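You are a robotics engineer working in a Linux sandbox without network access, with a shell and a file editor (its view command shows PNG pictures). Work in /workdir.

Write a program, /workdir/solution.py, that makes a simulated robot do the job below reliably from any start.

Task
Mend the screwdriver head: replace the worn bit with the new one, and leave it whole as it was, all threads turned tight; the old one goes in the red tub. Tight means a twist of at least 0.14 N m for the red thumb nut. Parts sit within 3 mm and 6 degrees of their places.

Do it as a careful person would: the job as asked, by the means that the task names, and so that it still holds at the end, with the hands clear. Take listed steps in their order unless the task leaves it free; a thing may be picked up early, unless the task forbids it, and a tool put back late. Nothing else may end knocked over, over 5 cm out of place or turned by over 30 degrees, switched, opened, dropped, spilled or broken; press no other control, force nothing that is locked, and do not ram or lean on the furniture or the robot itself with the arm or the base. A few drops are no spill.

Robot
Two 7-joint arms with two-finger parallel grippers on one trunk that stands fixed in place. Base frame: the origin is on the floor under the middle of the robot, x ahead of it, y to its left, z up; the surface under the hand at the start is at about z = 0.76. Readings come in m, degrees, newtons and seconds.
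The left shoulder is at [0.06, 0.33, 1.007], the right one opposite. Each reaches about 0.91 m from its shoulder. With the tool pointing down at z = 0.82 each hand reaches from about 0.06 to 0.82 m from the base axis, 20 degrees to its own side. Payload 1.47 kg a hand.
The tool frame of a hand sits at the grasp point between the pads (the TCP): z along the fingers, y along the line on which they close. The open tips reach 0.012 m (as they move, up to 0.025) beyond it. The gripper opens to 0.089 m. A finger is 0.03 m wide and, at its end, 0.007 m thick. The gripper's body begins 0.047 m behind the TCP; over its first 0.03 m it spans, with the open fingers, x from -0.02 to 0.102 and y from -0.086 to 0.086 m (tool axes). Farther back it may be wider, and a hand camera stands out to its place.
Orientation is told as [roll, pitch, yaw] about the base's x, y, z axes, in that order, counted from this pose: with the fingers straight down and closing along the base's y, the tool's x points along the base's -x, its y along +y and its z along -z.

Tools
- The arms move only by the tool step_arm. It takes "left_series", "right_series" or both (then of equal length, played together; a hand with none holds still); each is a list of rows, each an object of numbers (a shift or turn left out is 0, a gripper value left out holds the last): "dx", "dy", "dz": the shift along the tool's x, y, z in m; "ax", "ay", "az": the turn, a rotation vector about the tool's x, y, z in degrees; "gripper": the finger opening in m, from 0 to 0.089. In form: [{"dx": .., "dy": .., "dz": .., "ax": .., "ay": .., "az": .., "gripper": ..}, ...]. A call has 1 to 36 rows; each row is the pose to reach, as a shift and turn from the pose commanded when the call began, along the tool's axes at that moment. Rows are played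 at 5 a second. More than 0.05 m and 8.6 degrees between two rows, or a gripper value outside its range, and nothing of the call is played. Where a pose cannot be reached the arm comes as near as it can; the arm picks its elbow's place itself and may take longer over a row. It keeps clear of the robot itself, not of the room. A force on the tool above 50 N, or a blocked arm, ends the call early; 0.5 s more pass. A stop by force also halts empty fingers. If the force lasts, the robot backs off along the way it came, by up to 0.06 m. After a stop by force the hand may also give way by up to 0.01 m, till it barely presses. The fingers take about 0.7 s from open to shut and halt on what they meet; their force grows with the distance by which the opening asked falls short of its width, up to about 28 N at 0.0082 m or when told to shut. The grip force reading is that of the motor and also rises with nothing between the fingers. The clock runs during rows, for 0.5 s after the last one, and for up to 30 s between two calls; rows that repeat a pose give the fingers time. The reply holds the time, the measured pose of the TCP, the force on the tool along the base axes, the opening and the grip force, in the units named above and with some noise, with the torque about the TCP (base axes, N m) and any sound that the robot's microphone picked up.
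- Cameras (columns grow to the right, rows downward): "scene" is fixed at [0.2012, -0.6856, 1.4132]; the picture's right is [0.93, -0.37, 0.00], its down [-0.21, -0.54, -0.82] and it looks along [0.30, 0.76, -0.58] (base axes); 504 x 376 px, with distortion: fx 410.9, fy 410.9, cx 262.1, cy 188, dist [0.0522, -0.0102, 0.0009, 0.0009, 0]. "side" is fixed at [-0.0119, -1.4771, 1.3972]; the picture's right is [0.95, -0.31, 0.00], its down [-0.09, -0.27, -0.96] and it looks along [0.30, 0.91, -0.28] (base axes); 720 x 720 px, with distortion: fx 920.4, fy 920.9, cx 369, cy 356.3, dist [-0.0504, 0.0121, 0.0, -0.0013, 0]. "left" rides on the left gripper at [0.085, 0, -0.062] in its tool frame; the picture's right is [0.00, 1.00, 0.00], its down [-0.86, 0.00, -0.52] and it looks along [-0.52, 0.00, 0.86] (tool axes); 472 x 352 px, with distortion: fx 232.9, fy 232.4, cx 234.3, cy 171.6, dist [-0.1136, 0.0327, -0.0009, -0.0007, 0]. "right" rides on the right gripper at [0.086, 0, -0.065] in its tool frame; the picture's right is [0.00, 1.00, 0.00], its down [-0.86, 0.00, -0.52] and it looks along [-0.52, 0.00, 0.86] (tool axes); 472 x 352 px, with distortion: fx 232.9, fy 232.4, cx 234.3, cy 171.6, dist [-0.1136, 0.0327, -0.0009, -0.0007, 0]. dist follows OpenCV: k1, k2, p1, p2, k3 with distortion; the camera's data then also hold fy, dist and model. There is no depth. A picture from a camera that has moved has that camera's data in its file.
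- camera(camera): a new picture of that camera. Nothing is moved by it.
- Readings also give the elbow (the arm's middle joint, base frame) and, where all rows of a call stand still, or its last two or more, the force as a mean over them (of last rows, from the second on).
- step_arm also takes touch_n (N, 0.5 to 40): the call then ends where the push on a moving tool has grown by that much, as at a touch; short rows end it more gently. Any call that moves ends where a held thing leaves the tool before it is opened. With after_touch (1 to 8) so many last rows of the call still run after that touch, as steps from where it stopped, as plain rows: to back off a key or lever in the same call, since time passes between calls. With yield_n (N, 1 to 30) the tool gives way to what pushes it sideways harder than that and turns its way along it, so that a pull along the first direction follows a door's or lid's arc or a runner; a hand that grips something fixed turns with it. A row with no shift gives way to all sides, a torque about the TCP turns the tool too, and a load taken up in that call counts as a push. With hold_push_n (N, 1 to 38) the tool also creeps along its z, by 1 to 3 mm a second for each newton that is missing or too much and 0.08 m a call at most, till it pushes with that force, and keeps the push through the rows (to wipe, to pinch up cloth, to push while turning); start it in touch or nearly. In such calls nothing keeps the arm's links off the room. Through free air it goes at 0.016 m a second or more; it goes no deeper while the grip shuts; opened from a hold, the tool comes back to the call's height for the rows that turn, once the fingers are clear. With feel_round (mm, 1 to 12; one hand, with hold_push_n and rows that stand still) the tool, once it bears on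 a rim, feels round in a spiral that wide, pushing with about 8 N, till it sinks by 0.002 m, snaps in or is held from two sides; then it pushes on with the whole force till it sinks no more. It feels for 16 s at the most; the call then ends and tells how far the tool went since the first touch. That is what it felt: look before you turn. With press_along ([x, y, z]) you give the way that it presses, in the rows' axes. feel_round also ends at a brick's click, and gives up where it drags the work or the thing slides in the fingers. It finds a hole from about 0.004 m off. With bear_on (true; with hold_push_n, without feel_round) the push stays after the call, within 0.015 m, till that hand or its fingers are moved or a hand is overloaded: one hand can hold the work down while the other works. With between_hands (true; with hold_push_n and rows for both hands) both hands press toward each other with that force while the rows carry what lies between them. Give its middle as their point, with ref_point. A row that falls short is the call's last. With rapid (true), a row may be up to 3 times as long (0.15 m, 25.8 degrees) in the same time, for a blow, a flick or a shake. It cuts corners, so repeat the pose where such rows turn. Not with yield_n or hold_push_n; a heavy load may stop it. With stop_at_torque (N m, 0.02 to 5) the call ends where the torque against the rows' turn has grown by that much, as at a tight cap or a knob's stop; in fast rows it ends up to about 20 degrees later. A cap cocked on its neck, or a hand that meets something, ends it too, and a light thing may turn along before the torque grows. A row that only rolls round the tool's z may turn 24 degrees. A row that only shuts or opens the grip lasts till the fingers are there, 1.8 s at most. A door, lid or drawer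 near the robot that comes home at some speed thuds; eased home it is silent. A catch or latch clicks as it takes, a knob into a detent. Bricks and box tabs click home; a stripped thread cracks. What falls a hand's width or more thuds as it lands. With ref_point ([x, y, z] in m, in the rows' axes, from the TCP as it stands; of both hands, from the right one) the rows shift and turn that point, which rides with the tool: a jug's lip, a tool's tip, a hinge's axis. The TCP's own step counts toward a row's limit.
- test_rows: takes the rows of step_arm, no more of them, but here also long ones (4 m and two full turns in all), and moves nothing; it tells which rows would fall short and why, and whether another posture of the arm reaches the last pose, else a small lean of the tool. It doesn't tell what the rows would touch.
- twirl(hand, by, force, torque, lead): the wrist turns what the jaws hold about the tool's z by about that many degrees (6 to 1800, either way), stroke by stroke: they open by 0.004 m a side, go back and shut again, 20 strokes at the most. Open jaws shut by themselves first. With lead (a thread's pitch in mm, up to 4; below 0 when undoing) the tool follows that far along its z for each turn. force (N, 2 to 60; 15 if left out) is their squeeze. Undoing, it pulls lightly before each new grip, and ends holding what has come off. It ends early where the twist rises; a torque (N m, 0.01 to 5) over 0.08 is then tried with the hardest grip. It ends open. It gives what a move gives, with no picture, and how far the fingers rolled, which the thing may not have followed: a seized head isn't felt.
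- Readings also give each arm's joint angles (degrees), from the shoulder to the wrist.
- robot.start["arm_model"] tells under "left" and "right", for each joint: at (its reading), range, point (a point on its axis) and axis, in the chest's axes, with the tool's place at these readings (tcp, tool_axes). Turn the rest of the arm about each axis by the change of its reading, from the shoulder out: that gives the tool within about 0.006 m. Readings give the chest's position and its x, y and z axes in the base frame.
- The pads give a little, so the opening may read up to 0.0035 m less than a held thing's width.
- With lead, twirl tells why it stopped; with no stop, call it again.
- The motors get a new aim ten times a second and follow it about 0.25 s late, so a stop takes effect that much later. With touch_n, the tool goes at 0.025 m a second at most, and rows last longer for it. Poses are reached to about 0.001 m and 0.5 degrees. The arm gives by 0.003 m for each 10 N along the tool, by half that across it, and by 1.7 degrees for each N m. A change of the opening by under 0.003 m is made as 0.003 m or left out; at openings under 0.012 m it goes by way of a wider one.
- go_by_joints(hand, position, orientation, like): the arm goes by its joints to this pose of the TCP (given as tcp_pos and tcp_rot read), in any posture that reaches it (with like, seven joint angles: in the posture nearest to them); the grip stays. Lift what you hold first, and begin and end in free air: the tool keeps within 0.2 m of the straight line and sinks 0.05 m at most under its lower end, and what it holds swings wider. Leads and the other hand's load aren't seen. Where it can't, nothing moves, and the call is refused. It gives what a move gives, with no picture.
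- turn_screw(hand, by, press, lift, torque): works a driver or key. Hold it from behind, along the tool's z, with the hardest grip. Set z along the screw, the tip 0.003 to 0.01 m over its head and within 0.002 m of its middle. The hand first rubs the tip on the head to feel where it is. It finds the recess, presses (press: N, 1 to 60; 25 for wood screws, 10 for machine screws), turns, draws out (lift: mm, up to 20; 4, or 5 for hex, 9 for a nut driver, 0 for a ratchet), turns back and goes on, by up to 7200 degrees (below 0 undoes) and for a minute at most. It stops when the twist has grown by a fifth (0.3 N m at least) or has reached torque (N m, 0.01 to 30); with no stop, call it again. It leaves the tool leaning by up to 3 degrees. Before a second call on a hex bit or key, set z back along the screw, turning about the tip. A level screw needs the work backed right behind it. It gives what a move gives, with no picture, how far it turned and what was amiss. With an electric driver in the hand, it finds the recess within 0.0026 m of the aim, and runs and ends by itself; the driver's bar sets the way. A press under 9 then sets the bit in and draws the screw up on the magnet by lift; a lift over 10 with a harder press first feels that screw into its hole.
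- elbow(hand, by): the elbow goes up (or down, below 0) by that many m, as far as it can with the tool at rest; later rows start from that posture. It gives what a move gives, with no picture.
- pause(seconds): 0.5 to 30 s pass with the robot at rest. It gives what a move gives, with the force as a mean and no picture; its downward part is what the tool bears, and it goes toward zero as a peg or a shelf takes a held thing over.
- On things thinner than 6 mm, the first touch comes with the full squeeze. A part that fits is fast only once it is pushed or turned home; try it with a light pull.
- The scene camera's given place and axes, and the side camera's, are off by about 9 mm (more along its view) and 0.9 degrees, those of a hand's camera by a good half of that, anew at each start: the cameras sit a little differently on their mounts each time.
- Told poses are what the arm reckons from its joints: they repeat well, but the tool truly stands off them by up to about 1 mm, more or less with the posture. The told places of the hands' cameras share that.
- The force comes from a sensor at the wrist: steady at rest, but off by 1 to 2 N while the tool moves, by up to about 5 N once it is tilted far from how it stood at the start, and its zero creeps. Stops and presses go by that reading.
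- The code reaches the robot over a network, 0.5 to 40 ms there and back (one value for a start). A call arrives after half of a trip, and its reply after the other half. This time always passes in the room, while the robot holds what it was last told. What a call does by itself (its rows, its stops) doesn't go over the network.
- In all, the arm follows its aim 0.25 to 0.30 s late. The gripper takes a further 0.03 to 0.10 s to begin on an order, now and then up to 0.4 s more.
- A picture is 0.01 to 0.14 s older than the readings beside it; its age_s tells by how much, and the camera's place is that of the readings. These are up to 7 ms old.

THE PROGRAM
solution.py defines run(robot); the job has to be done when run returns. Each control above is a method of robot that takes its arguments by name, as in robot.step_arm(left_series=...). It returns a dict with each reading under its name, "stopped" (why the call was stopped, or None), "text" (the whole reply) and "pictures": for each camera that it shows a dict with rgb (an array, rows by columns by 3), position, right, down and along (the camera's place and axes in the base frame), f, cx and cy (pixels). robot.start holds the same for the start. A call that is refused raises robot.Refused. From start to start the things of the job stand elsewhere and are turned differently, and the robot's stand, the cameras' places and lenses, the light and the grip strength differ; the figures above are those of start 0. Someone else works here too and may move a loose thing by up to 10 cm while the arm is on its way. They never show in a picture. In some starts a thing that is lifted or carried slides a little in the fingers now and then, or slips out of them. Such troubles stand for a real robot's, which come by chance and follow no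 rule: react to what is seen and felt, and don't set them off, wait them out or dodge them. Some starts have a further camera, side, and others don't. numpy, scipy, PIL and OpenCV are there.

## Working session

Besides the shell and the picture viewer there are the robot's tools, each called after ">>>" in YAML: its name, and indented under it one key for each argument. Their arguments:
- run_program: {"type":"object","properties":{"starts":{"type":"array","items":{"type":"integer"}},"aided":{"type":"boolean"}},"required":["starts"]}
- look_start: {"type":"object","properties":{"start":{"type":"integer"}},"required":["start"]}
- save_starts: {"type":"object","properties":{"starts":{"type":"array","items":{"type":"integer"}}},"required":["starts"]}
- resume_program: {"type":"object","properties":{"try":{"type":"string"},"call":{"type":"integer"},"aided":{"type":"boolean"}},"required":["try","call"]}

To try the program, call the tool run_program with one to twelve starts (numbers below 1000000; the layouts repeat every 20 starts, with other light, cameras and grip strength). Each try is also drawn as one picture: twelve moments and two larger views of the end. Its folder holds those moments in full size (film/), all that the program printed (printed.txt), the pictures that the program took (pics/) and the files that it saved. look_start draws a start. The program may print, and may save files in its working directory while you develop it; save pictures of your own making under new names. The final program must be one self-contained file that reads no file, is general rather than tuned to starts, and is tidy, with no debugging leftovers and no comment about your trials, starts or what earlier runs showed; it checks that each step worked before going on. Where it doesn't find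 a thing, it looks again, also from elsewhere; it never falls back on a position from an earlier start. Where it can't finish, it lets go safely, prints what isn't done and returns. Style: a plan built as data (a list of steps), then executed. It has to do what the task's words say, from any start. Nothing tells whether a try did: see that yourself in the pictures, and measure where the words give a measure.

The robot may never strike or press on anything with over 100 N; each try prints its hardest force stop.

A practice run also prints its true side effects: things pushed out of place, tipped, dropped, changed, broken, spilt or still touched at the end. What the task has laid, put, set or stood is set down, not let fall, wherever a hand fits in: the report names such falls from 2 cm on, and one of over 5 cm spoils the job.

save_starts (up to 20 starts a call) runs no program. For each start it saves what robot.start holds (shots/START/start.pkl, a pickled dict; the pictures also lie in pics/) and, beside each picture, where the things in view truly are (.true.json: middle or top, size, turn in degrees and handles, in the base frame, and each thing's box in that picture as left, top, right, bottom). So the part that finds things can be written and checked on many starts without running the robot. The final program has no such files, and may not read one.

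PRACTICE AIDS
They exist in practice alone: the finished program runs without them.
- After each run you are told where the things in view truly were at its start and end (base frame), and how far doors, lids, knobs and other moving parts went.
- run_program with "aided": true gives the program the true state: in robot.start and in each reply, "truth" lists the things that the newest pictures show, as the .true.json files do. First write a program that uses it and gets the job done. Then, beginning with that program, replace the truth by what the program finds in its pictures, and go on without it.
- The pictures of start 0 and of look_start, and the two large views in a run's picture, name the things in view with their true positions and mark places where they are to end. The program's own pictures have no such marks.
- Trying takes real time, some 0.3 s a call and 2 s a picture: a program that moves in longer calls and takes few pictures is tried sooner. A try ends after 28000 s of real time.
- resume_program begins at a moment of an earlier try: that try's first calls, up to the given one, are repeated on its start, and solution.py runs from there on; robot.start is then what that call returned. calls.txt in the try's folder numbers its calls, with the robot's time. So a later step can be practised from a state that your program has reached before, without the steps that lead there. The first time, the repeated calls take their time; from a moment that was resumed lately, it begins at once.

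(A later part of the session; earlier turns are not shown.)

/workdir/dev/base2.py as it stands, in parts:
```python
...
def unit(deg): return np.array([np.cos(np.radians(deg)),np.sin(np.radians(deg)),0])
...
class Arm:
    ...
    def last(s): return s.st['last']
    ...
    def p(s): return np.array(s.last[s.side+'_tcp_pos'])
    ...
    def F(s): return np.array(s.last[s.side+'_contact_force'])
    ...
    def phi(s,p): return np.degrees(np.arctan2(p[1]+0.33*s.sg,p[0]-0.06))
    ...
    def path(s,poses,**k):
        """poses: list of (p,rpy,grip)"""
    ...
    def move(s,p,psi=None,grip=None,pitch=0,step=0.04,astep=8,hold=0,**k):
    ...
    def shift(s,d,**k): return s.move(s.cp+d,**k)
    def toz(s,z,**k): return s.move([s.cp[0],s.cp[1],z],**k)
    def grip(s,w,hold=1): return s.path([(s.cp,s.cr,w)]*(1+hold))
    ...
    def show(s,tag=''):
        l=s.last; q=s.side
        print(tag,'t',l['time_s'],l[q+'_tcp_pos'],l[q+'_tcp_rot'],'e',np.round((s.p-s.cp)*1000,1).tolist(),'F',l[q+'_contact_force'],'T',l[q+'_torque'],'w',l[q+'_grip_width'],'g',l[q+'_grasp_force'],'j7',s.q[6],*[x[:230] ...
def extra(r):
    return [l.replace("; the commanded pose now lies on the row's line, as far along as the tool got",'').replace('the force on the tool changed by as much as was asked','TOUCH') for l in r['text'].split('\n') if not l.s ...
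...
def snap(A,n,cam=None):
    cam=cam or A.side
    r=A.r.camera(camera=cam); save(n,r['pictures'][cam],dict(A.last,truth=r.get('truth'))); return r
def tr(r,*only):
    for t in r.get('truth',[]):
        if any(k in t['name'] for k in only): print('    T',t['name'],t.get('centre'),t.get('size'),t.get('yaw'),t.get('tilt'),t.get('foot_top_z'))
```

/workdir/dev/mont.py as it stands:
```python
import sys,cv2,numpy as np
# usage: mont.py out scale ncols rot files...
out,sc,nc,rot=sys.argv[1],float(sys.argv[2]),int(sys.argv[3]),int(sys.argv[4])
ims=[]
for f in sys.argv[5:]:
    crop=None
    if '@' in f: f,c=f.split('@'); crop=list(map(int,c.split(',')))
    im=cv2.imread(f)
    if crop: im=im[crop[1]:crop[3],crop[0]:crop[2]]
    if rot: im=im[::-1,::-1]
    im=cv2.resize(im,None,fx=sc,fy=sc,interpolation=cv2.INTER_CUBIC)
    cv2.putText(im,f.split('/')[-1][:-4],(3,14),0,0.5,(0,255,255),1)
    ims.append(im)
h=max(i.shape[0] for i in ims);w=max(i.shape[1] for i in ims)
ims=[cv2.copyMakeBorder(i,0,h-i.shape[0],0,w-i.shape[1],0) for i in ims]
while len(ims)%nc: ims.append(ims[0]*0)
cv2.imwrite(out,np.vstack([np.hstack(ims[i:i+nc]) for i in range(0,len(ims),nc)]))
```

>>> resume_program:
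  try: "007_start2"
  call: 152
  aided: true

```text
start 2: the program ran to its end; ended at 434 s after 62 calls; force stops 0; side effects: none; picture: runs/008_start2/film.png
truly, at the start (base frame, m): service stand middle [0.451, -0.238, 0.83], turned -65.0 degrees; new bit middle [0.397, -0.403, 0.8], turned -123.0 degrees; brass barrel middle [0.451, -0.238, 0.848], turned -65.0 degrees; nose yoke middle [0.443, -0.242, 0.897], turned -65.0 degrees; red thumb nut middle [0.434, -0.202, 0.891], turned -65.0 degrees; red thumb nut middle [0.468, -0.275, 0.891], turned -65.0 degrees; head scrap top [0.434, 0.128, 0.764], turned -68.0 degrees; red tub middle [0.434, 0.128, 0.777], turned -68.0 degrees; green bit stand middle [0.397, -0.403, 0.769], turned -123.0 degrees; screwdriver head leaflet middle [0.738, -0.16, 0.893], turned -91.0 degrees; separator door middle [0.654, -0.666, 0.974], turned to 0.0 degrees (shut 0.0, open 110.0); round sticker middle [0.622, -0.247, 0.76], turned -21.0 degrees; module holder middle [0.557, 0.263, 0.775], turned -88.0 degrees; vibration dial middle [0.646, -0.733, 1.068], turned to -0.0 degrees (shut -110.0, open 110.0)
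truly, at the end (base frame, m): service stand middle [0.451, -0.238, 0.83], turned -65.0 degrees; new bit middle [0.397, -0.403, 0.8], turned -123.0 degrees; return spring middle [0.38, -0.039, 0.769], turned -65.0 degrees; brass barrel middle [0.439, -0.01, 0.785], turned -65.0 degrees; nose yoke middle [0.543, -0.083, 0.784], turned -65.0 degrees; black collar middle [0.5, -0.02, 0.771], turned -65.0 degrees; red thumb nut middle [0.48, -0.08, 0.766], turned -67.0 degrees; red thumb nut middle [0.42, -0.08, 0.766], turned 89.0 degrees; worn bit middle [0.431, 0.117, 0.767], turned 111.0 degrees; head scrap top [0.433, 0.127, 0.764], turned -68.0 degrees; red tub middle [0.433, 0.127, 0.777], turned -68.0 degrees; module holder middle [0.557, 0.263, 0.775], turned -88.0 degrees; reject tub middle [0.775, 0.142, 0.777], turned -87.0 degrees; test button middle [0.733, 0.339, 0.822], slid to -0.0 (shut 0.0, open 0.002); pass tub middle [0.594, 0.462, 0.777], turned -94.0 degrees; screwdriver head leaflet middle [0.738, -0.16, 0.893], turned -91.0 degrees
truly, parts that move: separator door turns from 0 (shut) to 110 (open) degrees: 0 at the start, 0 to 0 on the way, 0 at the end; vibration dial turns from -110 (shut) to 110 (open) degrees: -0 at the start, -0 to -0 on the way, -0 at the end; screwdriver trigger turns from 0 (shut) to 3 (open) degrees: -0 at the start, -0 to -0 on the way, -0 at the end; tester power switch turns from -24 (shut) to 24 (open) degrees: -24 at the start, -24 to -24 on the way, -24 at the end; test button slides from 0 (shut) to 2 (open) mm: -0 at the start, -0 to -0 on the way, -0 at the end
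0.0179 g 28.1 j7 76.8
pull t 389.6 [0.4514, -0.2391, 0.858] [0.0, 0.0, 115.1] e [0.6, -0.6, -4.5] F [4.2, 0.8, -9.3] T [0.07, -0.12, -0.01] w 0.0179 g 27.8 j7 76.7
pull t 390.6 [0.4514, -0.2391, 0.858] [0.0, 0.0, 115.1] e [0.6, -0.6, -6.0] F [6.4, 1.3, -13.6] T [0.06, -0.17, -0.01] w 0.0179 g 27.0 j7 76.7
pull t 391.5 [0.4513, -0.2391, 0.8581] [0.0, 0.0, 115.1] e [0.5, -0.6, -7.4] F [7.3, 1.4, -15.9] T [0.08, -0.19, -0.01] w 0.0179 g 27.5 j7 76.7
pull t 392.5 [0.451, -0.2391, 0.8669] [0.1, 0.0, 115.1] e [0.2, -0.6, -0.1] F [-0.1, -0.2, -0.7] T [0.02, -0.02, 0.0] w 0.0179 g 27.7 j7 76.4 heard: pop
lift t 396.1 [0.4508, -0.2392, 0.9404] [0.1, 0.0, 115.1] e [0.0, -0.7, 0.4] F [0.0, -0.1, -0.4] T [0.0, 0.0, -0.01] w 0.0179 g 28.0 j7 74.7
down t 402.3 [0.5005, -0.0202, 0.7889] [0.1, 0.0, 115.1] e [0.0, 0.0, 0.0] F [-0.1, -0.2, 0.2] T [0.02, 0.0, 0.0] w 0.0179 g 27.8 j7 112.6 stopped in row 6 (right hand): TOUCH
    T black collar [0.5, -0.02, 0.771] [0.019, 0.018, 0.022] -65.0 0 [0.76, 0.782]
    T worn bit [0.45, -0.239, 0.859] [0.006, 0.006, 0.068] -65.0 0 [0.825, 0.893]
at bit t 414.6 [0.4567, -0.2358, 0.8834] [-0.2, -24.8, -155.1] e [-1.0, -0.5, -0.9] F [0.0, 0.2, 0.4] T [-0.02, -0.02, 0.02] w 0.0156 g 0.1 j7 -1.5
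grip t 416.0 [0.4566, -0.2357, 0.8846] [-0.2, -24.8, -155.1] e [-1.1, -0.4, 0.3] F [0.1, 0.2, 0.2] T [-0.03, -0.01, 0.02] w 0.0042 g 25.4 j7 -1.6
    T worn bit [0.451, -0.238, 0.859] [0.006, 0.006, 0.068] -65.0 0 [0.825, 0.893]
lift t 418.2 [0.4567, -0.2359, 0.9145] [-0.1, -24.7, -155.1] e [-1.0, -0.6, 0.2] F [-0.2, 0.2, 0.5] T [-0.02, -0.05, 0.02] w 0.0042 g 25.9 j7 -2.9
    T worn bit [0.451, -0.238, 0.975] [0.006, 0.006, 0.068] -47.0 0 [0.941, 1.009]
    T worn bit [0.431, 0.126, 0.885] [0.006, 0.006, 0.068] -54.0 70 [0.869, 0.901]
    T red tub [0.434, 0.128, 0.777] [0.125, 0.092, 0.034] -68.0 0 [0.76, 0.794]
 t 426.2 [0.4124, 0.115, 0.8998] [-0.1, 45.1, -150.2] e [0.1, -0.5, -0.2] F [0.3, -0.1, -0.1] T [0.02, 0.02, 0.0] w 0.0042 g 25.9 j7 105.4
tub t 429.9 [0.4128, 0.1154, 0.7967] [-0.1, 45.1, -150.1] e [0.0, 0.0, 0.0] F [0.2, -0.1, -0.2] T [0.01, -0.01, 0.0] w 0.0042 g 25.5 j7 127.0 stopped in row 10 (right hand): TOUCH
    T worn bit [0.431, 0.126, 0.782] [0.006, 0.006, 0.068] -53.0 70 [0.766, 0.798]
    T red tub [0.433, 0.127, 0.777] [0.125, 0.092, 0.034] -68.0 0 [0.76, 0.794]
    T worn bit [0.431, 0.117, 0.767] [0.006, 0.006, 0.068] 111.0 92 [0.761, 0.773]
    T red tub [0.433, 0.127, 0.777] [0.125, 0.092, 0.034] -68.0 0 [0.76, 0.794]
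```

```bash
cd /workdir; D=$(ls -d runs/* | tail -1); echo $D; tail -1 $D/calls.txt;  python3 dev/mont.py m.png 1.6 6 1 $D/{a_spring,held_spring,put_spring,a_collar,held_collar,put_collar,bit0,a_bit,held_bit,tub0,tub1,tub2}.png@135,90,335,330;  cat $D/printed.txt | head -20
```

```text
runs/008_start2
214 434.3 s camera
at spring t 365.3 [0.451, -0.2379, 0.8801] [-0.1, -0.2, 115.2] e [0.2, 0.6, 0.1] F [0.0, -0.2, 0.2] T [0.02, 0.0, 0.0] w 0.0277 g 0.0 j7 75.5
grip t 366.5 [0.4509, -0.238, 0.8801] [-0.3, -0.1, 115.1] e [0.1, 0.5, 0.1] F [-0.3, -0.3, -0.1] T [0.03, -0.05, 0.0] w 0.0133 g 27.7 j7 75.7
    T return spring [0.451, -0.238, 0.861] [0.014, 0.013, 0.019] -65.0 0 [0.851, 0.87]
lift t 369.4 [0.4507, -0.238, 0.9301] [-0.3, -0.1, 115.1] e [-0.1, 0.5, 0.1] F [0.3, -0.3, -0.4] T [0.03, 0.04, 0.0] w 0.0133 g 27.4 j7 74.5
down t 375.5 [0.3802, -0.0388, 0.7881] [-0.3, 0.0, 115.1] e [0.0, 0.0, 0.0] F [0.1, -0.3, 0.0] T [0.03, 0.01, 0.0] w 0.0133 g 27.9 j7 117.7 stopped in row 6 (right hand): TOUCH
    T return spring [0.38, -0.039, 0.769] [0.014, 0.013, 0.019] -65.0 0 [0.76, 0.779]
at collar t 385.4 [0.451, -0.2392, 0.8578] [0.1, 0.0, 115.1] e [0.2, -0.7, -0.2] F [0.3, -0.1, -0.1] T [0.01, 0.05, -0.01] w 0.0304 g 0.0 j7 76.8
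grip t 386.6 [0.4514, -0.239, 0.858] [0.0, 0.0, 115.1] e [0.6, -0.5, 0.0] F [1.9, 0.7, 0.1] T [0.02, -0.01, -0.02] w 0.0179 g 27.6 j7 76.8
    T black collar [0.451, -0.238, 0.84] [0.019, 0.018, 0.022] -65.0 0 [0.829, 0.851]
pull t 387.6 [0.4514, -0.239, 0.858] [0.0, 0.0, 115.1] e [0.6, -0.5, -1.5] F [1.8, 0.4, -2.1] T [0.04, -0.02, -0.01] w 0.0179 g 28.2 j7 76.8
pull t 388.6 [0.4514, -0.239, 0.858] [0.0, 0.0, 115.1] e [0.6, -0.5, -3.0] F [3.4, 0.5, -6.9] T [0.06, -0.03, -0.01] w 0.0179 g 28.1 j7 76.8
pull t 389.6 [0.4514, -0.2391, 0.858] [0.0, 0.0, 115.1] e [0.6, -0.6, -4.5] F [4.2, 0.8, -9.3] T [0.07, -0.12, -0.01] w 0.0179 g 27.8 j7 76.7
pull t 390.6 [0.4514, -0.2391, 0.858] [0.0, 0.0, 115.1] e [0.6, -0.6, -6.0] F [6.4, 1.3, -13.6] T [0.06, -0.17, -0.01] w 0.0179 g 27.0 j7 76.7
pull t 391.5 [0.4513, -0.2391, 0.8581] [0.0, 0.0, 115.1] e [0.5, -0.6, -7.4] F [7.3, 1.4, -15.9] T [0.08, -0.19, -0.01] w 0.0179 g 27.5 j7 76.7
pull t 392.5 [0.451, -0.2391, 0.8669] [0.1, 0.0, 115.1] e [0.2, -0.6, -0.1] F [-0.1, -0.2, -0.7] T [0.02, -0.02, 0.0] w 0.0179 g 27.7 j7 76.4 heard: pop
lift t 396.1 [0.4508, -0.2392, 0.9404] [0.1, 0.0, 115.1] e [0.0, -0.7, 0.4] F [0.0, -0.1, -0.4] T [0.0, 0.0, -0.01] w 0.0179 g 28.0 j7 74.7
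down t 402.3 [0.5005, -0.0202, 0.7889] [0.1, 0.0, 115.1] e [0.0, 0.0, 0.0] F [-0.1, -0.2, 0.2] T [0.02, 0.0, 0.0] w 0.0179 g 27.8 j7 112.6 stopped in row 6 (right hand): TOUCH
    T black collar [0.5, -0.02, 0.771] [0.019, 0.018, 0.022] -65.0 0 [0.76, 0.782]
    T worn bit [0.45, -0.239, 0.859] [0.006, 0.006, 0.068] -65.0 0 [0.825, 0.893]
at bit t 414.6 [0.4567, -0.2358, 0.8834] [-0.2, -24.8, -155.1] e [-1.0, -0.5, -0.9] F [0.0, 0.2, 0.4] T [-0.02, -0.02, 0.02] w 0.0156 g 0.1 j7 -1.5
```

View /workdir/m.png

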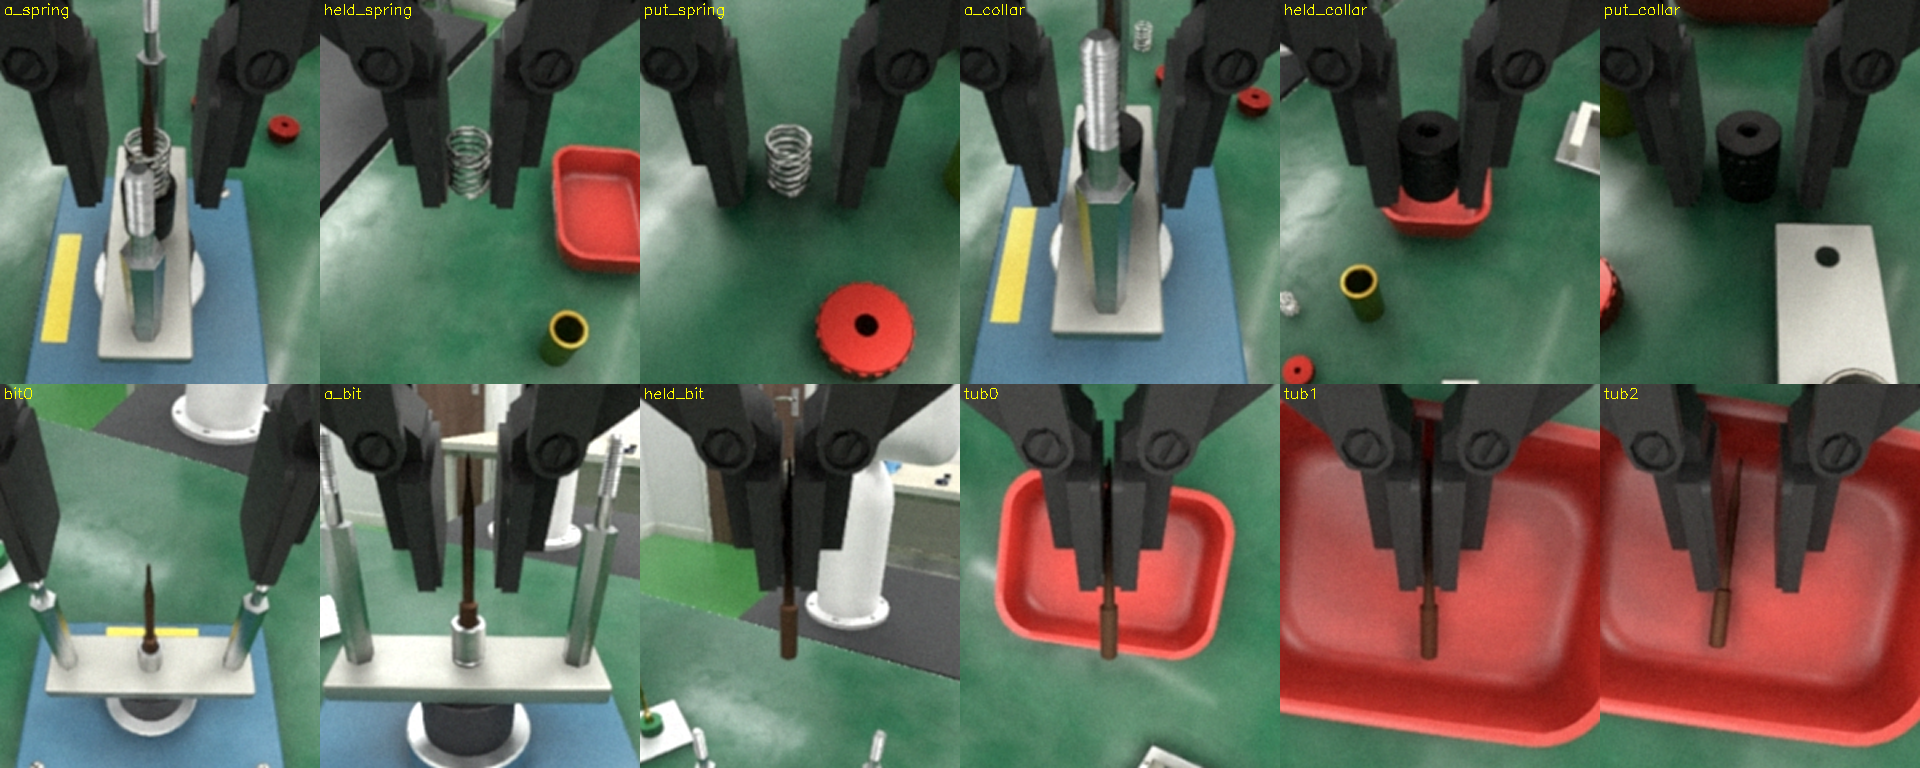

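```bash
cd /workdir; cat > dev/e8.py <<'E'
def probe(A,P,d,z0,z1,n,offs,tn=4):
    for o in offs:
        A.move(P+d*o/1000+Z*z0,hold=1); p=A.p
        A.toz(z1,touch_n=tn,step=0.003)
        print(n,'off',o,'true',round(float((p-P)@d*1000),1),'lat',round(float((p-P)@np.cross(Z,d)*1000),1),'end',round(float((A.p-P)@d*1000),1),'z',A.p[2],'F',A.F.tolist(),extra(A.last))
        A.toz(z0,step=0.005)
def pick(A,P,psi,z,w,n,zs=0.97):
    A.move(np.array([P[0],P[1],zs]),psi,grip=w); A.toz(z+0.02); A.toz(z,touch_n=3,hold=1); A.grip(0); A.show('picked '+n); A.toz(zs)
def run(robot):
    st={'last':robot.start}
    A=Arm(robot,'right',st); L=Arm(robot,'left',st)
    S=np.array([0.4509,-0.2385,0]); yaw=-65
    ex=unit(yaw); psi=yaw+180; ey=unit(yaw+90)
    B=np.array([0.397,-0.403,0])
    A.toz(1.0); A.move(B+Z*0.98,psi,grip=0.02); A.toz(0.817,touch_n=3,hold=1); snap(A,'a_new')
    A.grip(0); A.show('grip'); tr(snap(A,'g_new'),'new bit','green'); 
    A.grip(0.016); tr(snap(A,'o_new'),'new bit','green'); A.move(B+Z*0.817,psi+90); A.grip(0); A.show('grip'); tr(snap(A,'g_new2'),'new bit','green')
    A.toz(0.85,step=0.004); A.toz(1.0); tr(snap(A,'held_new'),'new bit','green')
    A.move(S+Z*1.0,psi+90); A.toz(0.895); tr(snap(A,'over_new'),'new bit')
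    probe(A,S,ex,0.893,0.882,'bit',[0,1,2,-1,-2,3])
    tr(snap(A,'probe_new'),'new bit')
    A.move(S+ex*0.002+ey*0.001+Z*0.891)
    A.path([(A.cp,A.cr,None)]*5,hold_push_n=6,feel_round=4); A.show('feel'); tr(snap(A,'in_new'),'new bit')
    A.toz(0.872,touch_n=5,step=0.003); A.show('down'); tr(snap(A,'in_new2'),'new bit')
    A.grip(0.016); A.toz(0.97); tr(snap(A,'done_new'),'new bit')
    pick(A,[0.5005,-0.0202],psi,0.789,0.03,'collar',0.98)
    A.move(S+Z*0.98,psi); A.toz(0.93); tr(snap(A,'over_collar'),'collar')
    probe(A,S,ey,0.925,0.895,'collar top',[0,1.5,3])
    A.move(S+Z*0.925); A.toz(0.85,touch_n=4,step=0.003); A.show('collar'); tr(snap(A,'on_collar'),'collar')
    for i in range(10):
        A.shift(-Z*0.0015,hold=1); A.show('push')
        if 'click' in A.last['text']: break
    tr(snap(A,'click_collar'),'collar','new bit')
    A.grip(0.03); A.toz(0.97); tr(snap(A,'done_collar'),'collar','new bit')
E
cat dev/base2.py dev/e8.py > solution.py
```

```text
(no output)
```

>>> resume_program:
  try: "008_start2"
  call: 214
  aided: true

```text
start 2: the program ran to its end; ended at 539 s after 81 calls; force stops 0; side effects: none; picture: runs/009_start2/film.png
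truly, at the start (base frame, m): service stand middle [0.451, -0.238, 0.83], turned -65.0 degrees; new bit middle [0.397, -0.403, 0.8], turned -123.0 degrees; brass barrel middle [0.451, -0.238, 0.848], turned -65.0 degrees; nose yoke middle [0.443, -0.242, 0.897], turned -65.0 degrees; red thumb nut middle [0.434, -0.202, 0.891], turned -65.0 degrees; red thumb nut middle [0.468, -0.275, 0.891], turned -65.0 degrees; head scrap top [0.434, 0.128, 0.764], turned -68.0 degrees; red tub middle [0.434, 0.128, 0.777], turned -68.0 degrees; green bit stand middle [0.397, -0.403, 0.769], turned -123.0 degrees; screwdriver head leaflet middle [0.738, -0.16, 0.893], turned -91.0 degrees; separator door middle [0.654, -0.666, 0.974], turned to 0.0 degrees (shut 0.0, open 110.0); round sticker middle [0.622, -0.247, 0.76], turned -21.0 degrees; module holder middle [0.557, 0.263, 0.775], turned -88.0 degrees; vibration dial middle [0.646, -0.733, 1.068], turned to -0.0 degrees (shut -110.0, open 110.0)
truly, at the end (base frame, m): service stand middle [0.451, -0.238, 0.83], turned -65.0 degrees; new bit middle [0.451, -0.238, 0.859], turned -106.0 degrees; return spring middle [0.38, -0.04, 0.769], turned -65.0 degrees; brass barrel middle [0.439, -0.01, 0.785], turned -65.0 degrees; nose yoke middle [0.543, -0.083, 0.784], turned -65.0 degrees; black collar middle [0.451, -0.238, 0.84], turned -65.0 degrees; red thumb nut middle [0.48, -0.08, 0.766], turned -67.0 degrees; red thumb nut middle [0.42, -0.08, 0.766], turned 89.0 degrees; worn bit middle [0.435, 0.125, 0.767], turned -51.0 degrees; head scrap top [0.433, 0.128, 0.764], turned -68.0 degrees; tape strip middle [0.575, -0.31, 0.76], turned -91.0 degrees; green bit stand middle [0.396, -0.403, 0.769], turned -123.0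 degrees; round sticker middle [0.622, -0.247, 0.76], turned -21.0 degrees; screwdriver head leaflet middle [0.738, -0.16, 0.893], turned -91.0 degrees; torn foam tray middle [0.669, -0.466, 0.767], turned -94.0 degrees; red tub middle [0.433, 0.128, 0.777], turned -68.0 degrees
truly, parts that move: separator door turns from 0 (shut) to 110 (open) degrees: 0 at the start, 0 to 0 on the way, 0 at the end; vibration dial turns from -110 (shut) to 110 (open) degrees: -0 at the start, -0 to -0 on the way, -0 at the end; test button slides from 0 (shut) to 2 (open) mm: -0 at the start, -0 to -0 on the way, -0 at the end; screwdriver trigger turns from 0 (shut) to 3 (open) degrees: -0 at the start, -0 to -0 on the way, -0 at the end
0.0179 g 28.1 j7 108.5
    T black collar [0.451, -0.239, 0.912] [0.019, 0.018, 0.022] -65.0 0 [0.901, 0.923]
collar top off 0 true -0.3 lat -0.3 end -0.5 z 0.8946 F [-0.2, 0.0, -0.4] []
collar top off 1.5 true 1.0 lat -0.4 end 1.3 z 0.8951 F [-0.2, 0.0, -0.1] []
collar top off 3 true 2.9 lat -0.0 end 3.3 z 0.895 F [-0.2, 0.0, -0.5] []
collar t 526.0 [0.4511, -0.2383, 0.8595] [-0.1, 0.0, 115.0] e [0.0, 0.0, 0.0] F [0.1, -0.1, 0.1] T [0.01, -0.01, 0.0] w 0.0179 g 27.4 j7 77.6 stopped in row 25 (right hand): TOUCH
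    T black collar [0.451, -0.238, 0.841] [0.019, 0.018, 0.022] -65.0 0 [0.83, 0.852]
push t 527.0 [0.4513, -0.2383, 0.8595] [-0.2, 0.0, 115.0] e [0.2, 0.0, 1.5] F [-0.1, -0.1, 2.6] T [0.01, -0.02, 0.0] w 0.0179 g 27.4 j7 77.6
push t 528.0 [0.4515, -0.2382, 0.8594] [-0.2, 0.0, 115.0] e [0.4, 0.1, 2.9] F [-2.4, -0.3, 6.9] T [-0.05, -0.01, 0.0] w 0.0179 g 28.2 j7 77.6
push t 529.0 [0.4515, -0.2384, 0.8594] [-0.3, 0.0, 115.0] e [0.4, -0.1, 4.4] F [-2.5, 0.3, 8.4] T [0.01, 0.02, 0.0] w 0.0179 g 28.0 j7 77.4
push t 529.9 [0.4516, -0.2382, 0.8593] [-0.3, 0.1, 114.9] e [0.5, 0.1, 5.8] F [-4.2, -1.9, 12.9] T [-0.07, 0.05, 0.0] w 0.0179 g 28.1 j7 77.7
push t 530.9 [0.4517, -0.2383, 0.8594] [-0.3, 0.0, 115.0] e [0.6, 0.0, 7.4] F [-5.6, -0.5, 14.9] T [-0.01, 0.08, 0.0] w 0.0179 g 27.7 j7 77.5
FAR [ 0.4511 -0.2383  0.8505] [ 0.4516 -0.2383  0.8593] []
push t 531.9 [0.4516, -0.2383, 0.8593] [-0.4, 0.1, 114.9] e [0.0, 0.0, 0.0] F [-6.0, -1.5, 18.0] T [-0.06, 0.12, 0.0] w 0.0179 g 27.8 j7 77.6
push t 532.9 [0.4512, -0.2384, 0.858] [-0.1, 0.0, 114.9] e [-0.4, -0.1, 0.2] F [-8.7, -2.1, 19.8] T [-0.05, 0.2, -0.01] w 0.0179 g 28.6 j7 77.7 heard: snap
push t 533.8 [0.4512, -0.2384, 0.858] [-0.1, 0.1, 115.0] e [-0.4, -0.1, 1.7] F [-10.7, -2.4, 24.3] T [-0.12, 0.29, 0.0] w 0.0179 g 28.2 j7 77.7
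push t 534.8 [0.4512, -0.2384, 0.858] [-0.1, 0.1, 115.0] e [-0.4, -0.1, 3.2] F [-11.9, -3.0, 26.0] T [-0.08, 0.29, 0.0] w 0.0179 g 28.1 j7 77.7
push t 535.8 [0.4512, -0.2387, 0.8532] [-0.2, 0.1, 114.9] e [-0.4, -0.4, -0.1] F [-8.2, -2.0, 18.7] T [-0.06, 0.15, -0.01] w 0.0179 g 27.6 j7 77.7
    T new bit [0.451, -0.238, 0.859] [0.006, 0.006, 0.068] -106.0 0 [0.825, 0.893]
    T black collar [0.451, -0.238, 0.84] [0.019, 0.018, 0.022] -65.0 0 [0.829, 0.851]
FAR [ 0.4516 -0.2383  0.97  ] [ 0.451  -0.2385  0.9611] []
    T new bit [0.451, -0.238, 0.859] [0.006, 0.006, 0.068] -106.0 0 [0.825, 0.893]
    T black collar [0.451, -0.238, 0.84] [0.019, 0.018, 0.022] -65.0 0 [0.829, 0.851]
```

```bash
cd /workdir; D=$(ls -d runs/* | tail -1); echo $D; tail -1 $D/calls.txt;  python3 dev/mont.py m.png 1.4 6 1 $D/{a_new,g_new,g_new2,held_new,over_new,in_new,done_new,over_collar,on_collar,click_collar,done_collar}.png@135,90,335,330;  cat $D/printed.txt | head -28
```

```text
runs/009_start2
295 538.6 s camera
grip t 448.5 [0.3957, -0.4029, 0.8156] [0.2, -0.1, 114.9] e [-1.3, 0.1, -1.4] F [0.1, -0.2, -0.1] T [0.03, 0.01, 0.0] w 0.0042 g 25.6 j7 54.5
    T new bit [0.396, -0.403, 0.8] [0.006, 0.006, 0.068] -123.0 0 [0.766, 0.834]
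    T green bit stand [0.397, -0.403, 0.769] [0.06, 0.06, 0.018] -123.0 0 [0.76, 0.778]
    T new bit [0.396, -0.403, 0.8] [0.006, 0.006, 0.068] -123.0 0 [0.766, 0.834]
    T green bit stand [0.397, -0.403, 0.769] [0.06, 0.06, 0.018] -123.0 0 [0.76, 0.778]
grip t 453.3 [0.3966, -0.4032, 0.8156] [-0.1, -0.2, -155.2] e [-0.4, -0.2, -1.4] F [0.1, 0.0, 0.1] T [-0.01, -0.02, 0.0] w 0.0042 g 25.3 j7 -34.2
    T new bit [0.396, -0.403, 0.8] [0.006, 0.006, 0.068] -123.0 0 [0.766, 0.834]
    T green bit stand [0.397, -0.403, 0.769] [0.06, 0.06, 0.018] -123.0 0 [0.76, 0.778]
    T new bit [0.396, -0.403, 0.984] [0.006, 0.006, 0.068] -123.0 0 [0.95, 1.018]
    T green bit stand [0.396, -0.403, 0.769] [0.06, 0.06, 0.018] -123.0 0 [0.76, 0.778]
    T new bit [0.451, -0.239, 0.879] [0.006, 0.006, 0.068] -122.0 0 [0.845, 0.913]
bit off 0 true 0.6 lat 0.2 end 0.4 z 0.8814 F [-0.1, 0.2, 0.0] []
bit off 1 true 1.8 lat -0.1 end 0.6 z 0.8813 F [1.0, 2.2, 0.9] []
bit off 2 true 1.8 lat -0.3 end 2.7 z 0.8883 F [-0.1, -0.3, 0.0] ['stopped in row 4 (right hand): TOUCH']
bit off -1 true -1.2 lat 0.2 end -2.1 z 0.8882 F [-0.3, -0.3, 0.1] ['stopped in row 4 (right hand): TOUCH']
bit off -2 true -0.7 lat -0.4 end -0.2 z 0.8868 F [-0.5, -1.0, -0.6] ['stopped in row 4 (right hand): TOUCH']
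bit off 3 true 2.1 lat 0.1 end 2.1 z 0.888 F [-0.3, -0.2, 0.4] ['stopped in row 4 (right hand): TOUCH']
    T new bit [0.451, -0.24, 0.878] [0.006, 0.006, 0.068] -105.0 1 [0.844, 0.913]
feel t 486.6 [0.4519, -0.2392, 0.8742] [-0.8, -0.3, -155.2] e [0.0, 0.0, 0.0] F [-0.3, -0.2, 0.2] T [0.03, 0.03, 0.0] w 0.0042 g 25.6 j7 -12.8 the right tool went since the first touch: [0.0, -0.0001, -0.0128] stopped in row 5 (right hand): it sank and bears again, or is held from two sides; the commanded pose is now the measured one
    T new bit [0.451, -0.239, 0.859] [0.006, 0.006, 0.068] -106.0 1 [0.825, 0.893]
down t 487.7 [0.4521, -0.239, 0.8742] [-0.8, -0.3, -155.2] e [0.0, 0.0, 0.0] F [-0.2, -0.3, 0.0] T [0.03, -0.01, 0.01] w 0.0042 g 25.4 j7 -12.7 stopped in row 1 (right hand): TOUCH
    T new bit [0.451, -0.239, 0.859] [0.006, 0.006, 0.068] -106.0 1 [0.825, 0.893]
    T new bit [0.451, -0.238, 0.859] [0.006, 0.006, 0.068] -106.0 0 [0.825, 0.893]
picked collar t 497.8 [0.5001, -0.0203, 0.7892] [-0.2, 0.0, 115.0] e [-0.4, -0.1, 0.2] F [0.2, 0.1, 0.1] T [-0.03, 0.0, -0.01] w 0.0179 g 28.1 j7 108.5
    T black collar [0.451, -0.239, 0.912] [0.019, 0.018, 0.022] -65.0 0 [0.901, 0.923]
collar top off 0 true -0.3 lat -0.3 end -0.5 z 0.8946 F [-0.2, 0.0, -0.4] []
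collar top off 1.5 true 1.0 lat -0.4 end 1.3 z 0.8951 F [-0.2, 0.0, -0.1] []
collar top off 3 true 2.9 lat -0.0 end 3.3 z 0.895 F [-0.2, 0.0, -0.5] []
```

View /workdir/m.png

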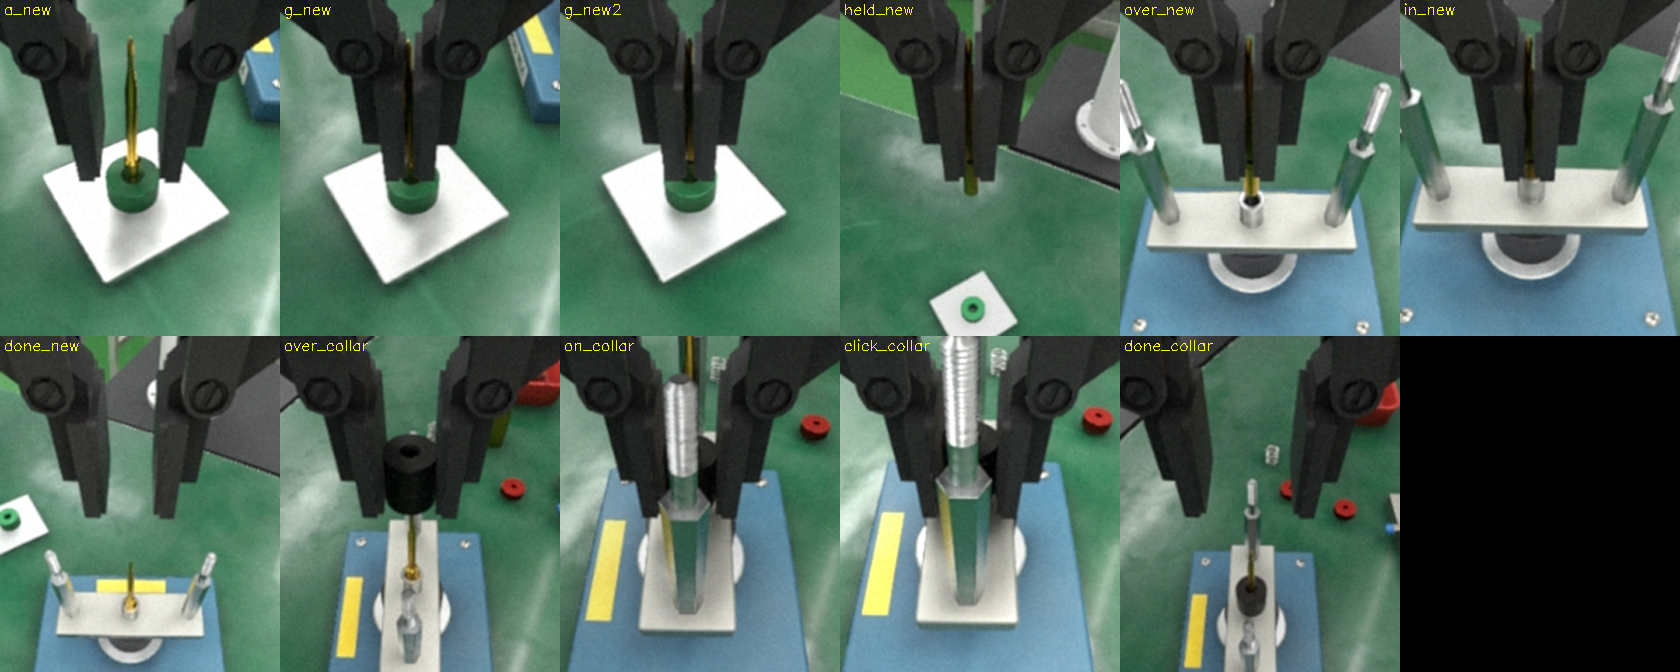

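```bash
cd /workdir; cat > dev/e9.py <<'E'
def probe(A,P,d,z0,z1,n,offs,tn=4):
    for o in offs:
        A.move(P+d*o/1000+Z*z0,hold=1); p=A.p
        A.toz(z1,touch_n=tn,step=0.003)
        print(n,'off',o,'true',round(float((p-P)@d*1000),1),'lat',round(float((p-P)@np.cross(Z,d)*1000),1),'end',round(float((A.p-P)@d*1000),1),'z',A.p[2],'F',A.F.tolist(),extra(A.last))
        A.toz(z0,step=0.005)
def pick(A,P,psi,z,w,n,zs=0.97):
    A.move(np.array([P[0],P[1],zs]),psi,grip=w); A.toz(z+0.02); A.toz(z,touch_n=3,hold=1); A.grip(0); A.show('picked '+n); A.toz(zs)
def run(robot):
    st={'last':robot.start}
    A=Arm(robot,'right',st); L=Arm(robot,'left',st)
    S=np.array([0.4511,-0.2384,0]); yaw=-65
    ex=unit(yaw); psi=yaw+180; ey=unit(yaw+90)
    pick(A,[0.3802,-0.0395],psi,0.7885,0.028,'spring')
    A.move(S+Z*0.97,psi); A.toz(0.925); A.toz(0.875,touch_n=2,step=0.004); A.show('spring'); A.grip(0.028); A.toz(0.97); tr(snap(A,'spring'),'spring')
    pick(A,[0.4388,-0.0104],psi,0.8085,0.04,'barrel',1.0)
    A.move(S+Z*1.0,psi); A.toz(0.925)
    probe(A,S,ey,0.922,0.893,'barrel',[0,1,2,-2,3])
    A.move(S+Z*0.922); A.toz(0.868,touch_n=4,step=0.004); A.show('barrel'); A.grip(0.038); A.toz(0.97); tr(snap(A,'barrel'),'barrel','spring')
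    pick(A,[0.5602,-0.0995],psi,0.786,0.036,'yoke',0.98)
    Y=S+0.023*ex
    A.move(Y+Z*0.98,psi); A.toz(0.93); tr(snap(A,'yoke0'),'yoke')
    probe(A,Y,ey,0.929,0.918,'yoke y',[0,1,2,-1,-2])
    probe(A,Y,ex,0.929,0.918,'yoke x',[1,2,-1,-2])
    A.move(Y+Z*0.929); A.toz(0.895,touch_n=5,step=0.003); A.show('yoke'); tr(snap(A,'yoke1'),'yoke'); A.grip(0.036); A.toz(0.97); tr(snap(A,'yoke2'),'yoke')
    pick(A,[0.42,-0.08],psi,0.7865,0.034,'nut')
    N=np.array([0.4678,-0.2747,0]); hi=A.phi(N)+330
    A.move(N+Z*0.97,hi); A.toz(0.93); tr(snap(A,'nut0'),'nut')
    probe(A,N,ey,0.929,0.919,'nut y',[0,1,2,-1,-2])
    A.move(N+Z*0.929); A.toz(0.912,touch_n=3,step=0.002); A.show('nut'); tr(snap(A,'nut1'),'nut')
E
cat dev/base2.py dev/e9.py > solution.py
```

```text
(no output)
```

>>> resume_program:
  try: "009_start2"
  call: 295
  aided: true

```text
start 2: the program ran to its end; ended at 677 s after 106 calls; force stops 0; side effects: none; picture: runs/010_start2/film.png
truly, at the start (base frame, m): service stand middle [0.451, -0.238, 0.83], turned -65.0 degrees; new bit middle [0.397, -0.403, 0.8], turned -123.0 degrees; brass barrel middle [0.451, -0.238, 0.848], turned -65.0 degrees; nose yoke middle [0.443, -0.242, 0.897], turned -65.0 degrees; red thumb nut middle [0.434, -0.202, 0.891], turned -65.0 degrees; red thumb nut middle [0.468, -0.275, 0.891], turned -65.0 degrees; head scrap top [0.434, 0.128, 0.764], turned -68.0 degrees; red tub middle [0.434, 0.128, 0.777], turned -68.0 degrees; green bit stand middle [0.397, -0.403, 0.769], turned -123.0 degrees; screwdriver head leaflet middle [0.738, -0.16, 0.893], turned -91.0 degrees; separator door middle [0.654, -0.666, 0.974], turned to 0.0 degrees (shut 0.0, open 110.0); round sticker middle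 [0.622, -0.247, 0.76], turned -21.0 degrees; module holder middle [0.557, 0.263, 0.775], turned -88.0 degrees; vibration dial middle [0.646, -0.733, 1.068], turned to -0.0 degrees (shut -110.0, open 110.0)
truly, at the end (base frame, m): service stand middle [0.451, -0.238, 0.83], turned -65.0 degrees; new bit middle [0.451, -0.238, 0.859], turned -110.0 degrees; return spring middle [0.452, -0.239, 0.848], turned -65.0 degrees; brass barrel middle [0.452, -0.238, 0.848], turned -65.0 degrees; nose yoke middle [0.444, -0.243, 0.907], turned -65.0 degrees; black collar middle [0.518, 0.001, 0.769], turned -33.0 degrees; red thumb nut middle [0.48, -0.08, 0.766], turned -67.0 degrees; red thumb nut middle [0.359, -0.018, 0.766], turned 94.0 degrees; worn bit middle [0.435, 0.125, 0.767], turned -51.0 degrees; head scrap top [0.433, 0.128, 0.764], turned -68.0 degrees; tape strip middle [0.575, -0.31, 0.76], turned -91.0 degrees; green bit stand middle [0.396, -0.403, 0.769], turned -123.0 degrees; round sticker middle [0.622, -0.247, 0.76], turned -21.0 degrees; screwdriver head leaflet middle [0.738, -0.16, 0.893], turned -91.0 degrees; torn foam tray middle [0.669, -0.466, 0.767], turned -94.0 degrees; auto-feed screwdriver middle [0.519, -0.637, 0.782], turned -141.0 degrees
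truly, parts that move: separator door turns from 0 (shut) to 110 (open) degrees: 0 at the start, 0 to 0 on the way, 0 at the end; vibration dial turns from -110 (shut) to 110 (open) degrees: -0 at the start, -0 to -0 on the way, -0 at the end; test button slides from 0 (shut) to 2 (open) mm: -0 at the start, -0 to -0 on the way, -0 at the end; screwdriver trigger turns from 0 (shut) to 3 (open) degrees: -0 at the start, -0 to -0 on the way, -0 at the end
0.0258 g 27.8 j7 96.5
    T nose yoke [0.444, -0.243, 0.928] [0.1, 0.043, 0.048] -65.0 0 [0.904, 0.952]
yoke y off 0 true -0.3 lat -0.0 end -0.4 z 0.9182 F [-0.4, 0.0, -1.2] []
yoke y off 1 true 0.9 lat -0.4 end 0.5 z 0.9237 F [-0.7, 0.5, -1.2] ['stopped in row 4 (right hand): TOUCH']
yoke y off 2 true 2.2 lat -0.5 end 2.9 z 0.9249 F [-0.2, -0.6, -0.3] ['stopped in row 4 (right hand): TOUCH']
yoke y off -1 true -1.2 lat -0.3 end -1.0 z 0.9178 F [-0.1, 0.0, -0.7] []
yoke y off -2 true -2.8 lat -0.1 end -1.7 z 0.9246 F [1.3, 0.5, -0.1] ['stopped in row 4 (right hand): TOUCH']
yoke x off 1 true 1.0 lat -0.5 end 1.1 z 0.925 F [-0.2, 0.1, -0.2] ['stopped in row 4 (right hand): TOUCH']
yoke x off 2 true 2.0 lat -0.1 end 2.0 z 0.925 F [-0.5, -0.3, -0.6] ['stopped in row 4 (right hand): TOUCH']
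yoke x off -1 true -0.8 lat -0.1 end -0.8 z 0.9179 F [-0.3, -0.1, -1.3] []
yoke x off -2 true -2.1 lat -0.2 end -2.2 z 0.9178 F [-0.4, 0.1, -0.8] []
yoke t 640.9 [0.4608, -0.2587, 0.9088] [0.0, 0.3, 114.9] e [0.0, 0.0, 0.0] F [-0.7, 0.7, 0.1] T [-0.01, -0.07, 0.0] w 0.0258 g 27.4 j7 74.6 stopped in row 10 (right hand): TOUCH
    T nose yoke [0.444, -0.243, 0.907] [0.1, 0.043, 0.048] -65.0 0 [0.883, 0.931]
    T nose yoke [0.444, -0.243, 0.907] [0.1, 0.043, 0.048] -65.0 0 [0.883, 0.931]
picked nut t 650.9 [0.4188, -0.0801, 0.7868] [0.1, -0.1, 115.4] e [-1.2, -0.1, 0.3] F [-0.3, -0.3, -0.1] T [0.04, -0.05, 0.0] w 0.0 g 20.9 j7 105.3
    T red thumb nut [0.48, -0.08, 0.766] [0.022, 0.021, 0.012] -67.0 0 [0.76, 0.772]
    T red thumb nut [0.359, -0.018, 0.766] [0.022, 0.021, 0.012] 94.0 0 [0.76, 0.772]
nut y off 0 true -0.9 lat -0.6 end -0.5 z 0.9234 F [-0.2, -0.2, 0.5] ['stopped in row 4 (right hand): TOUCH']
nut y off 1 true 1.3 lat 0.2 end 1.0 z 0.9234 F [-0.3, -0.4, 0.3] ['stopped in row 4 (right hand): TOUCH']
nut y off 2 true 1.7 lat 0.3 end 1.9 z 0.9236 F [-0.3, -0.2, 0.5] ['stopped in row 4 (right hand): TOUCH']
nut y off -1 true -1.4 lat -0.4 end -0.8 z 0.9236 F [-0.7, -0.4, 0.3] ['stopped in row 4 (right hand): TOUCH']
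nut y off -2 true -2.6 lat 0.1 end -2.3 z 0.9234 F [-0.3, -0.2, 0.5] ['stopped in row 4 (right hand): TOUCH']
nut t 677.4 [0.4681, -0.2743, 0.9234] [-0.1, 0.2, -22.1] e [0.0, 0.0, 0.0] F [-0.6, -0.2, 0.3] T [0.02, -0.06, 0.0] w 0.0 g 20.5 j7 -149.4 stopped in row 6 (right hand): TOUCH
    T red thumb nut [0.48, -0.08, 0.766] [0.022, 0.021, 0.012] -67.0 0 [0.76, 0.772]
    T red thumb nut [0.359, -0.018, 0.766] [0.022, 0.021, 0.012] 94.0 0 [0.76, 0.772]
```

```bash
cd /workdir; D=$(ls -d runs/* | tail -1); echo $D; tail -1 $D/calls.txt;  python3 dev/mont.py m.png 1.3 7 1 $D/{spring,barrel,yoke0,yoke1,yoke2,nut0,nut1}.png@135,90,335,330;  cat $D/printed.txt | head -20
```

```text
runs/010_start2
401 677.4 s camera
picked spring t 541.9 [0.3805, -0.0398, 0.7889] [0.1, -0.2, 115.0] e [0.3, -0.3, 0.4] F [-0.4, 0.3, 0.0] T [-0.05, -0.06, 0.01] w 0.0133 g 27.7 j7 114.2
spring t 549.4 [0.4515, -0.2388, 0.8753] [0.1, -0.2, 115.0] e [0.4, -0.4, 0.3] F [-0.4, -0.3, -0.3] T [0.03, -0.07, 0.0] w 0.0133 g 27.8 j7 76.9
    T return spring [0.452, -0.239, 0.848] [0.014, 0.013, 0.019] -65.0 0 [0.839, 0.858]
picked barrel t 558.1 [0.4388, -0.0106, 0.8083] [0.0, -0.2, 114.9] e [0.0, -0.2, -0.2] F [0.2, 0.2, 0.0] T [-0.01, -0.01, 0.0] w 0.0247 g 27.9 j7 113.2
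barrel off 0 true -0.0 lat 0.1 end 0.5 z 0.8931 F [-0.4, 0.0, -0.9] []
barrel off 1 true 1.7 lat -0.4 end 1.4 z 0.8933 F [0.4, 0.0, -1.1] []
barrel off 2 true 2.0 lat 0.1 end 2.5 z 0.8932 F [-0.1, -0.2, -1.0] []
barrel off -2 true -1.5 lat 0.0 end -2.1 z 0.8928 F [0.0, -0.1, -1.0] []
barrel off 3 true 3.1 lat -0.1 end 3.5 z 0.8931 F [-0.2, -0.5, -0.8] []
barrel t 593.6 [0.4519, -0.2384, 0.8714] [0.0, -0.2, 114.9] e [0.0, 0.0, 0.0] F [-0.6, -0.3, 0.1] T [0.03, -0.09, 0.0] w 0.0247 g 27.8 j7 77.1 stopped in row 14 (right hand): TOUCH
    T return spring [0.452, -0.239, 0.848] [0.014, 0.013, 0.019] -65.0 0 [0.839, 0.858]
    T brass barrel [0.452, -0.238, 0.848] [0.026, 0.025, 0.05] -65.0 0 [0.823, 0.873]
picked yoke t 603.7 [0.5596, -0.0996, 0.7858] [0.0, 0.3, 114.9] e [-0.6, -0.1, -0.2] F [-0.3, -0.3, 0.0] T [0.06, -0.01, 0.01] w 0.0258 g 27.8 j7 96.5
    T nose yoke [0.444, -0.243, 0.928] [0.1, 0.043, 0.048] -65.0 0 [0.904, 0.952]
yoke y off 0 true -0.3 lat -0.0 end -0.4 z 0.9182 F [-0.4, 0.0, -1.2] []
yoke y off 1 true 0.9 lat -0.4 end 0.5 z 0.9237 F [-0.7, 0.5, -1.2] ['stopped in row 4 (right hand): TOUCH']
yoke y off 2 true 2.2 lat -0.5 end 2.9 z 0.9249 F [-0.2, -0.6, -0.3] ['stopped in row 4 (right hand): TOUCH']
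yoke y off -1 true -1.2 lat -0.3 end -1.0 z 0.9178 F [-0.1, 0.0, -0.7] []
yoke y off -2 true -2.8 lat -0.1 end -1.7 z 0.9246 F [1.3, 0.5, -0.1] ['stopped in row 4 (right hand): TOUCH']
yoke x off 1 true 1.0 lat -0.5 end 1.1 z 0.925 F [-0.2, 0.1, -0.2] ['stopped in row 4 (right hand): TOUCH']
```

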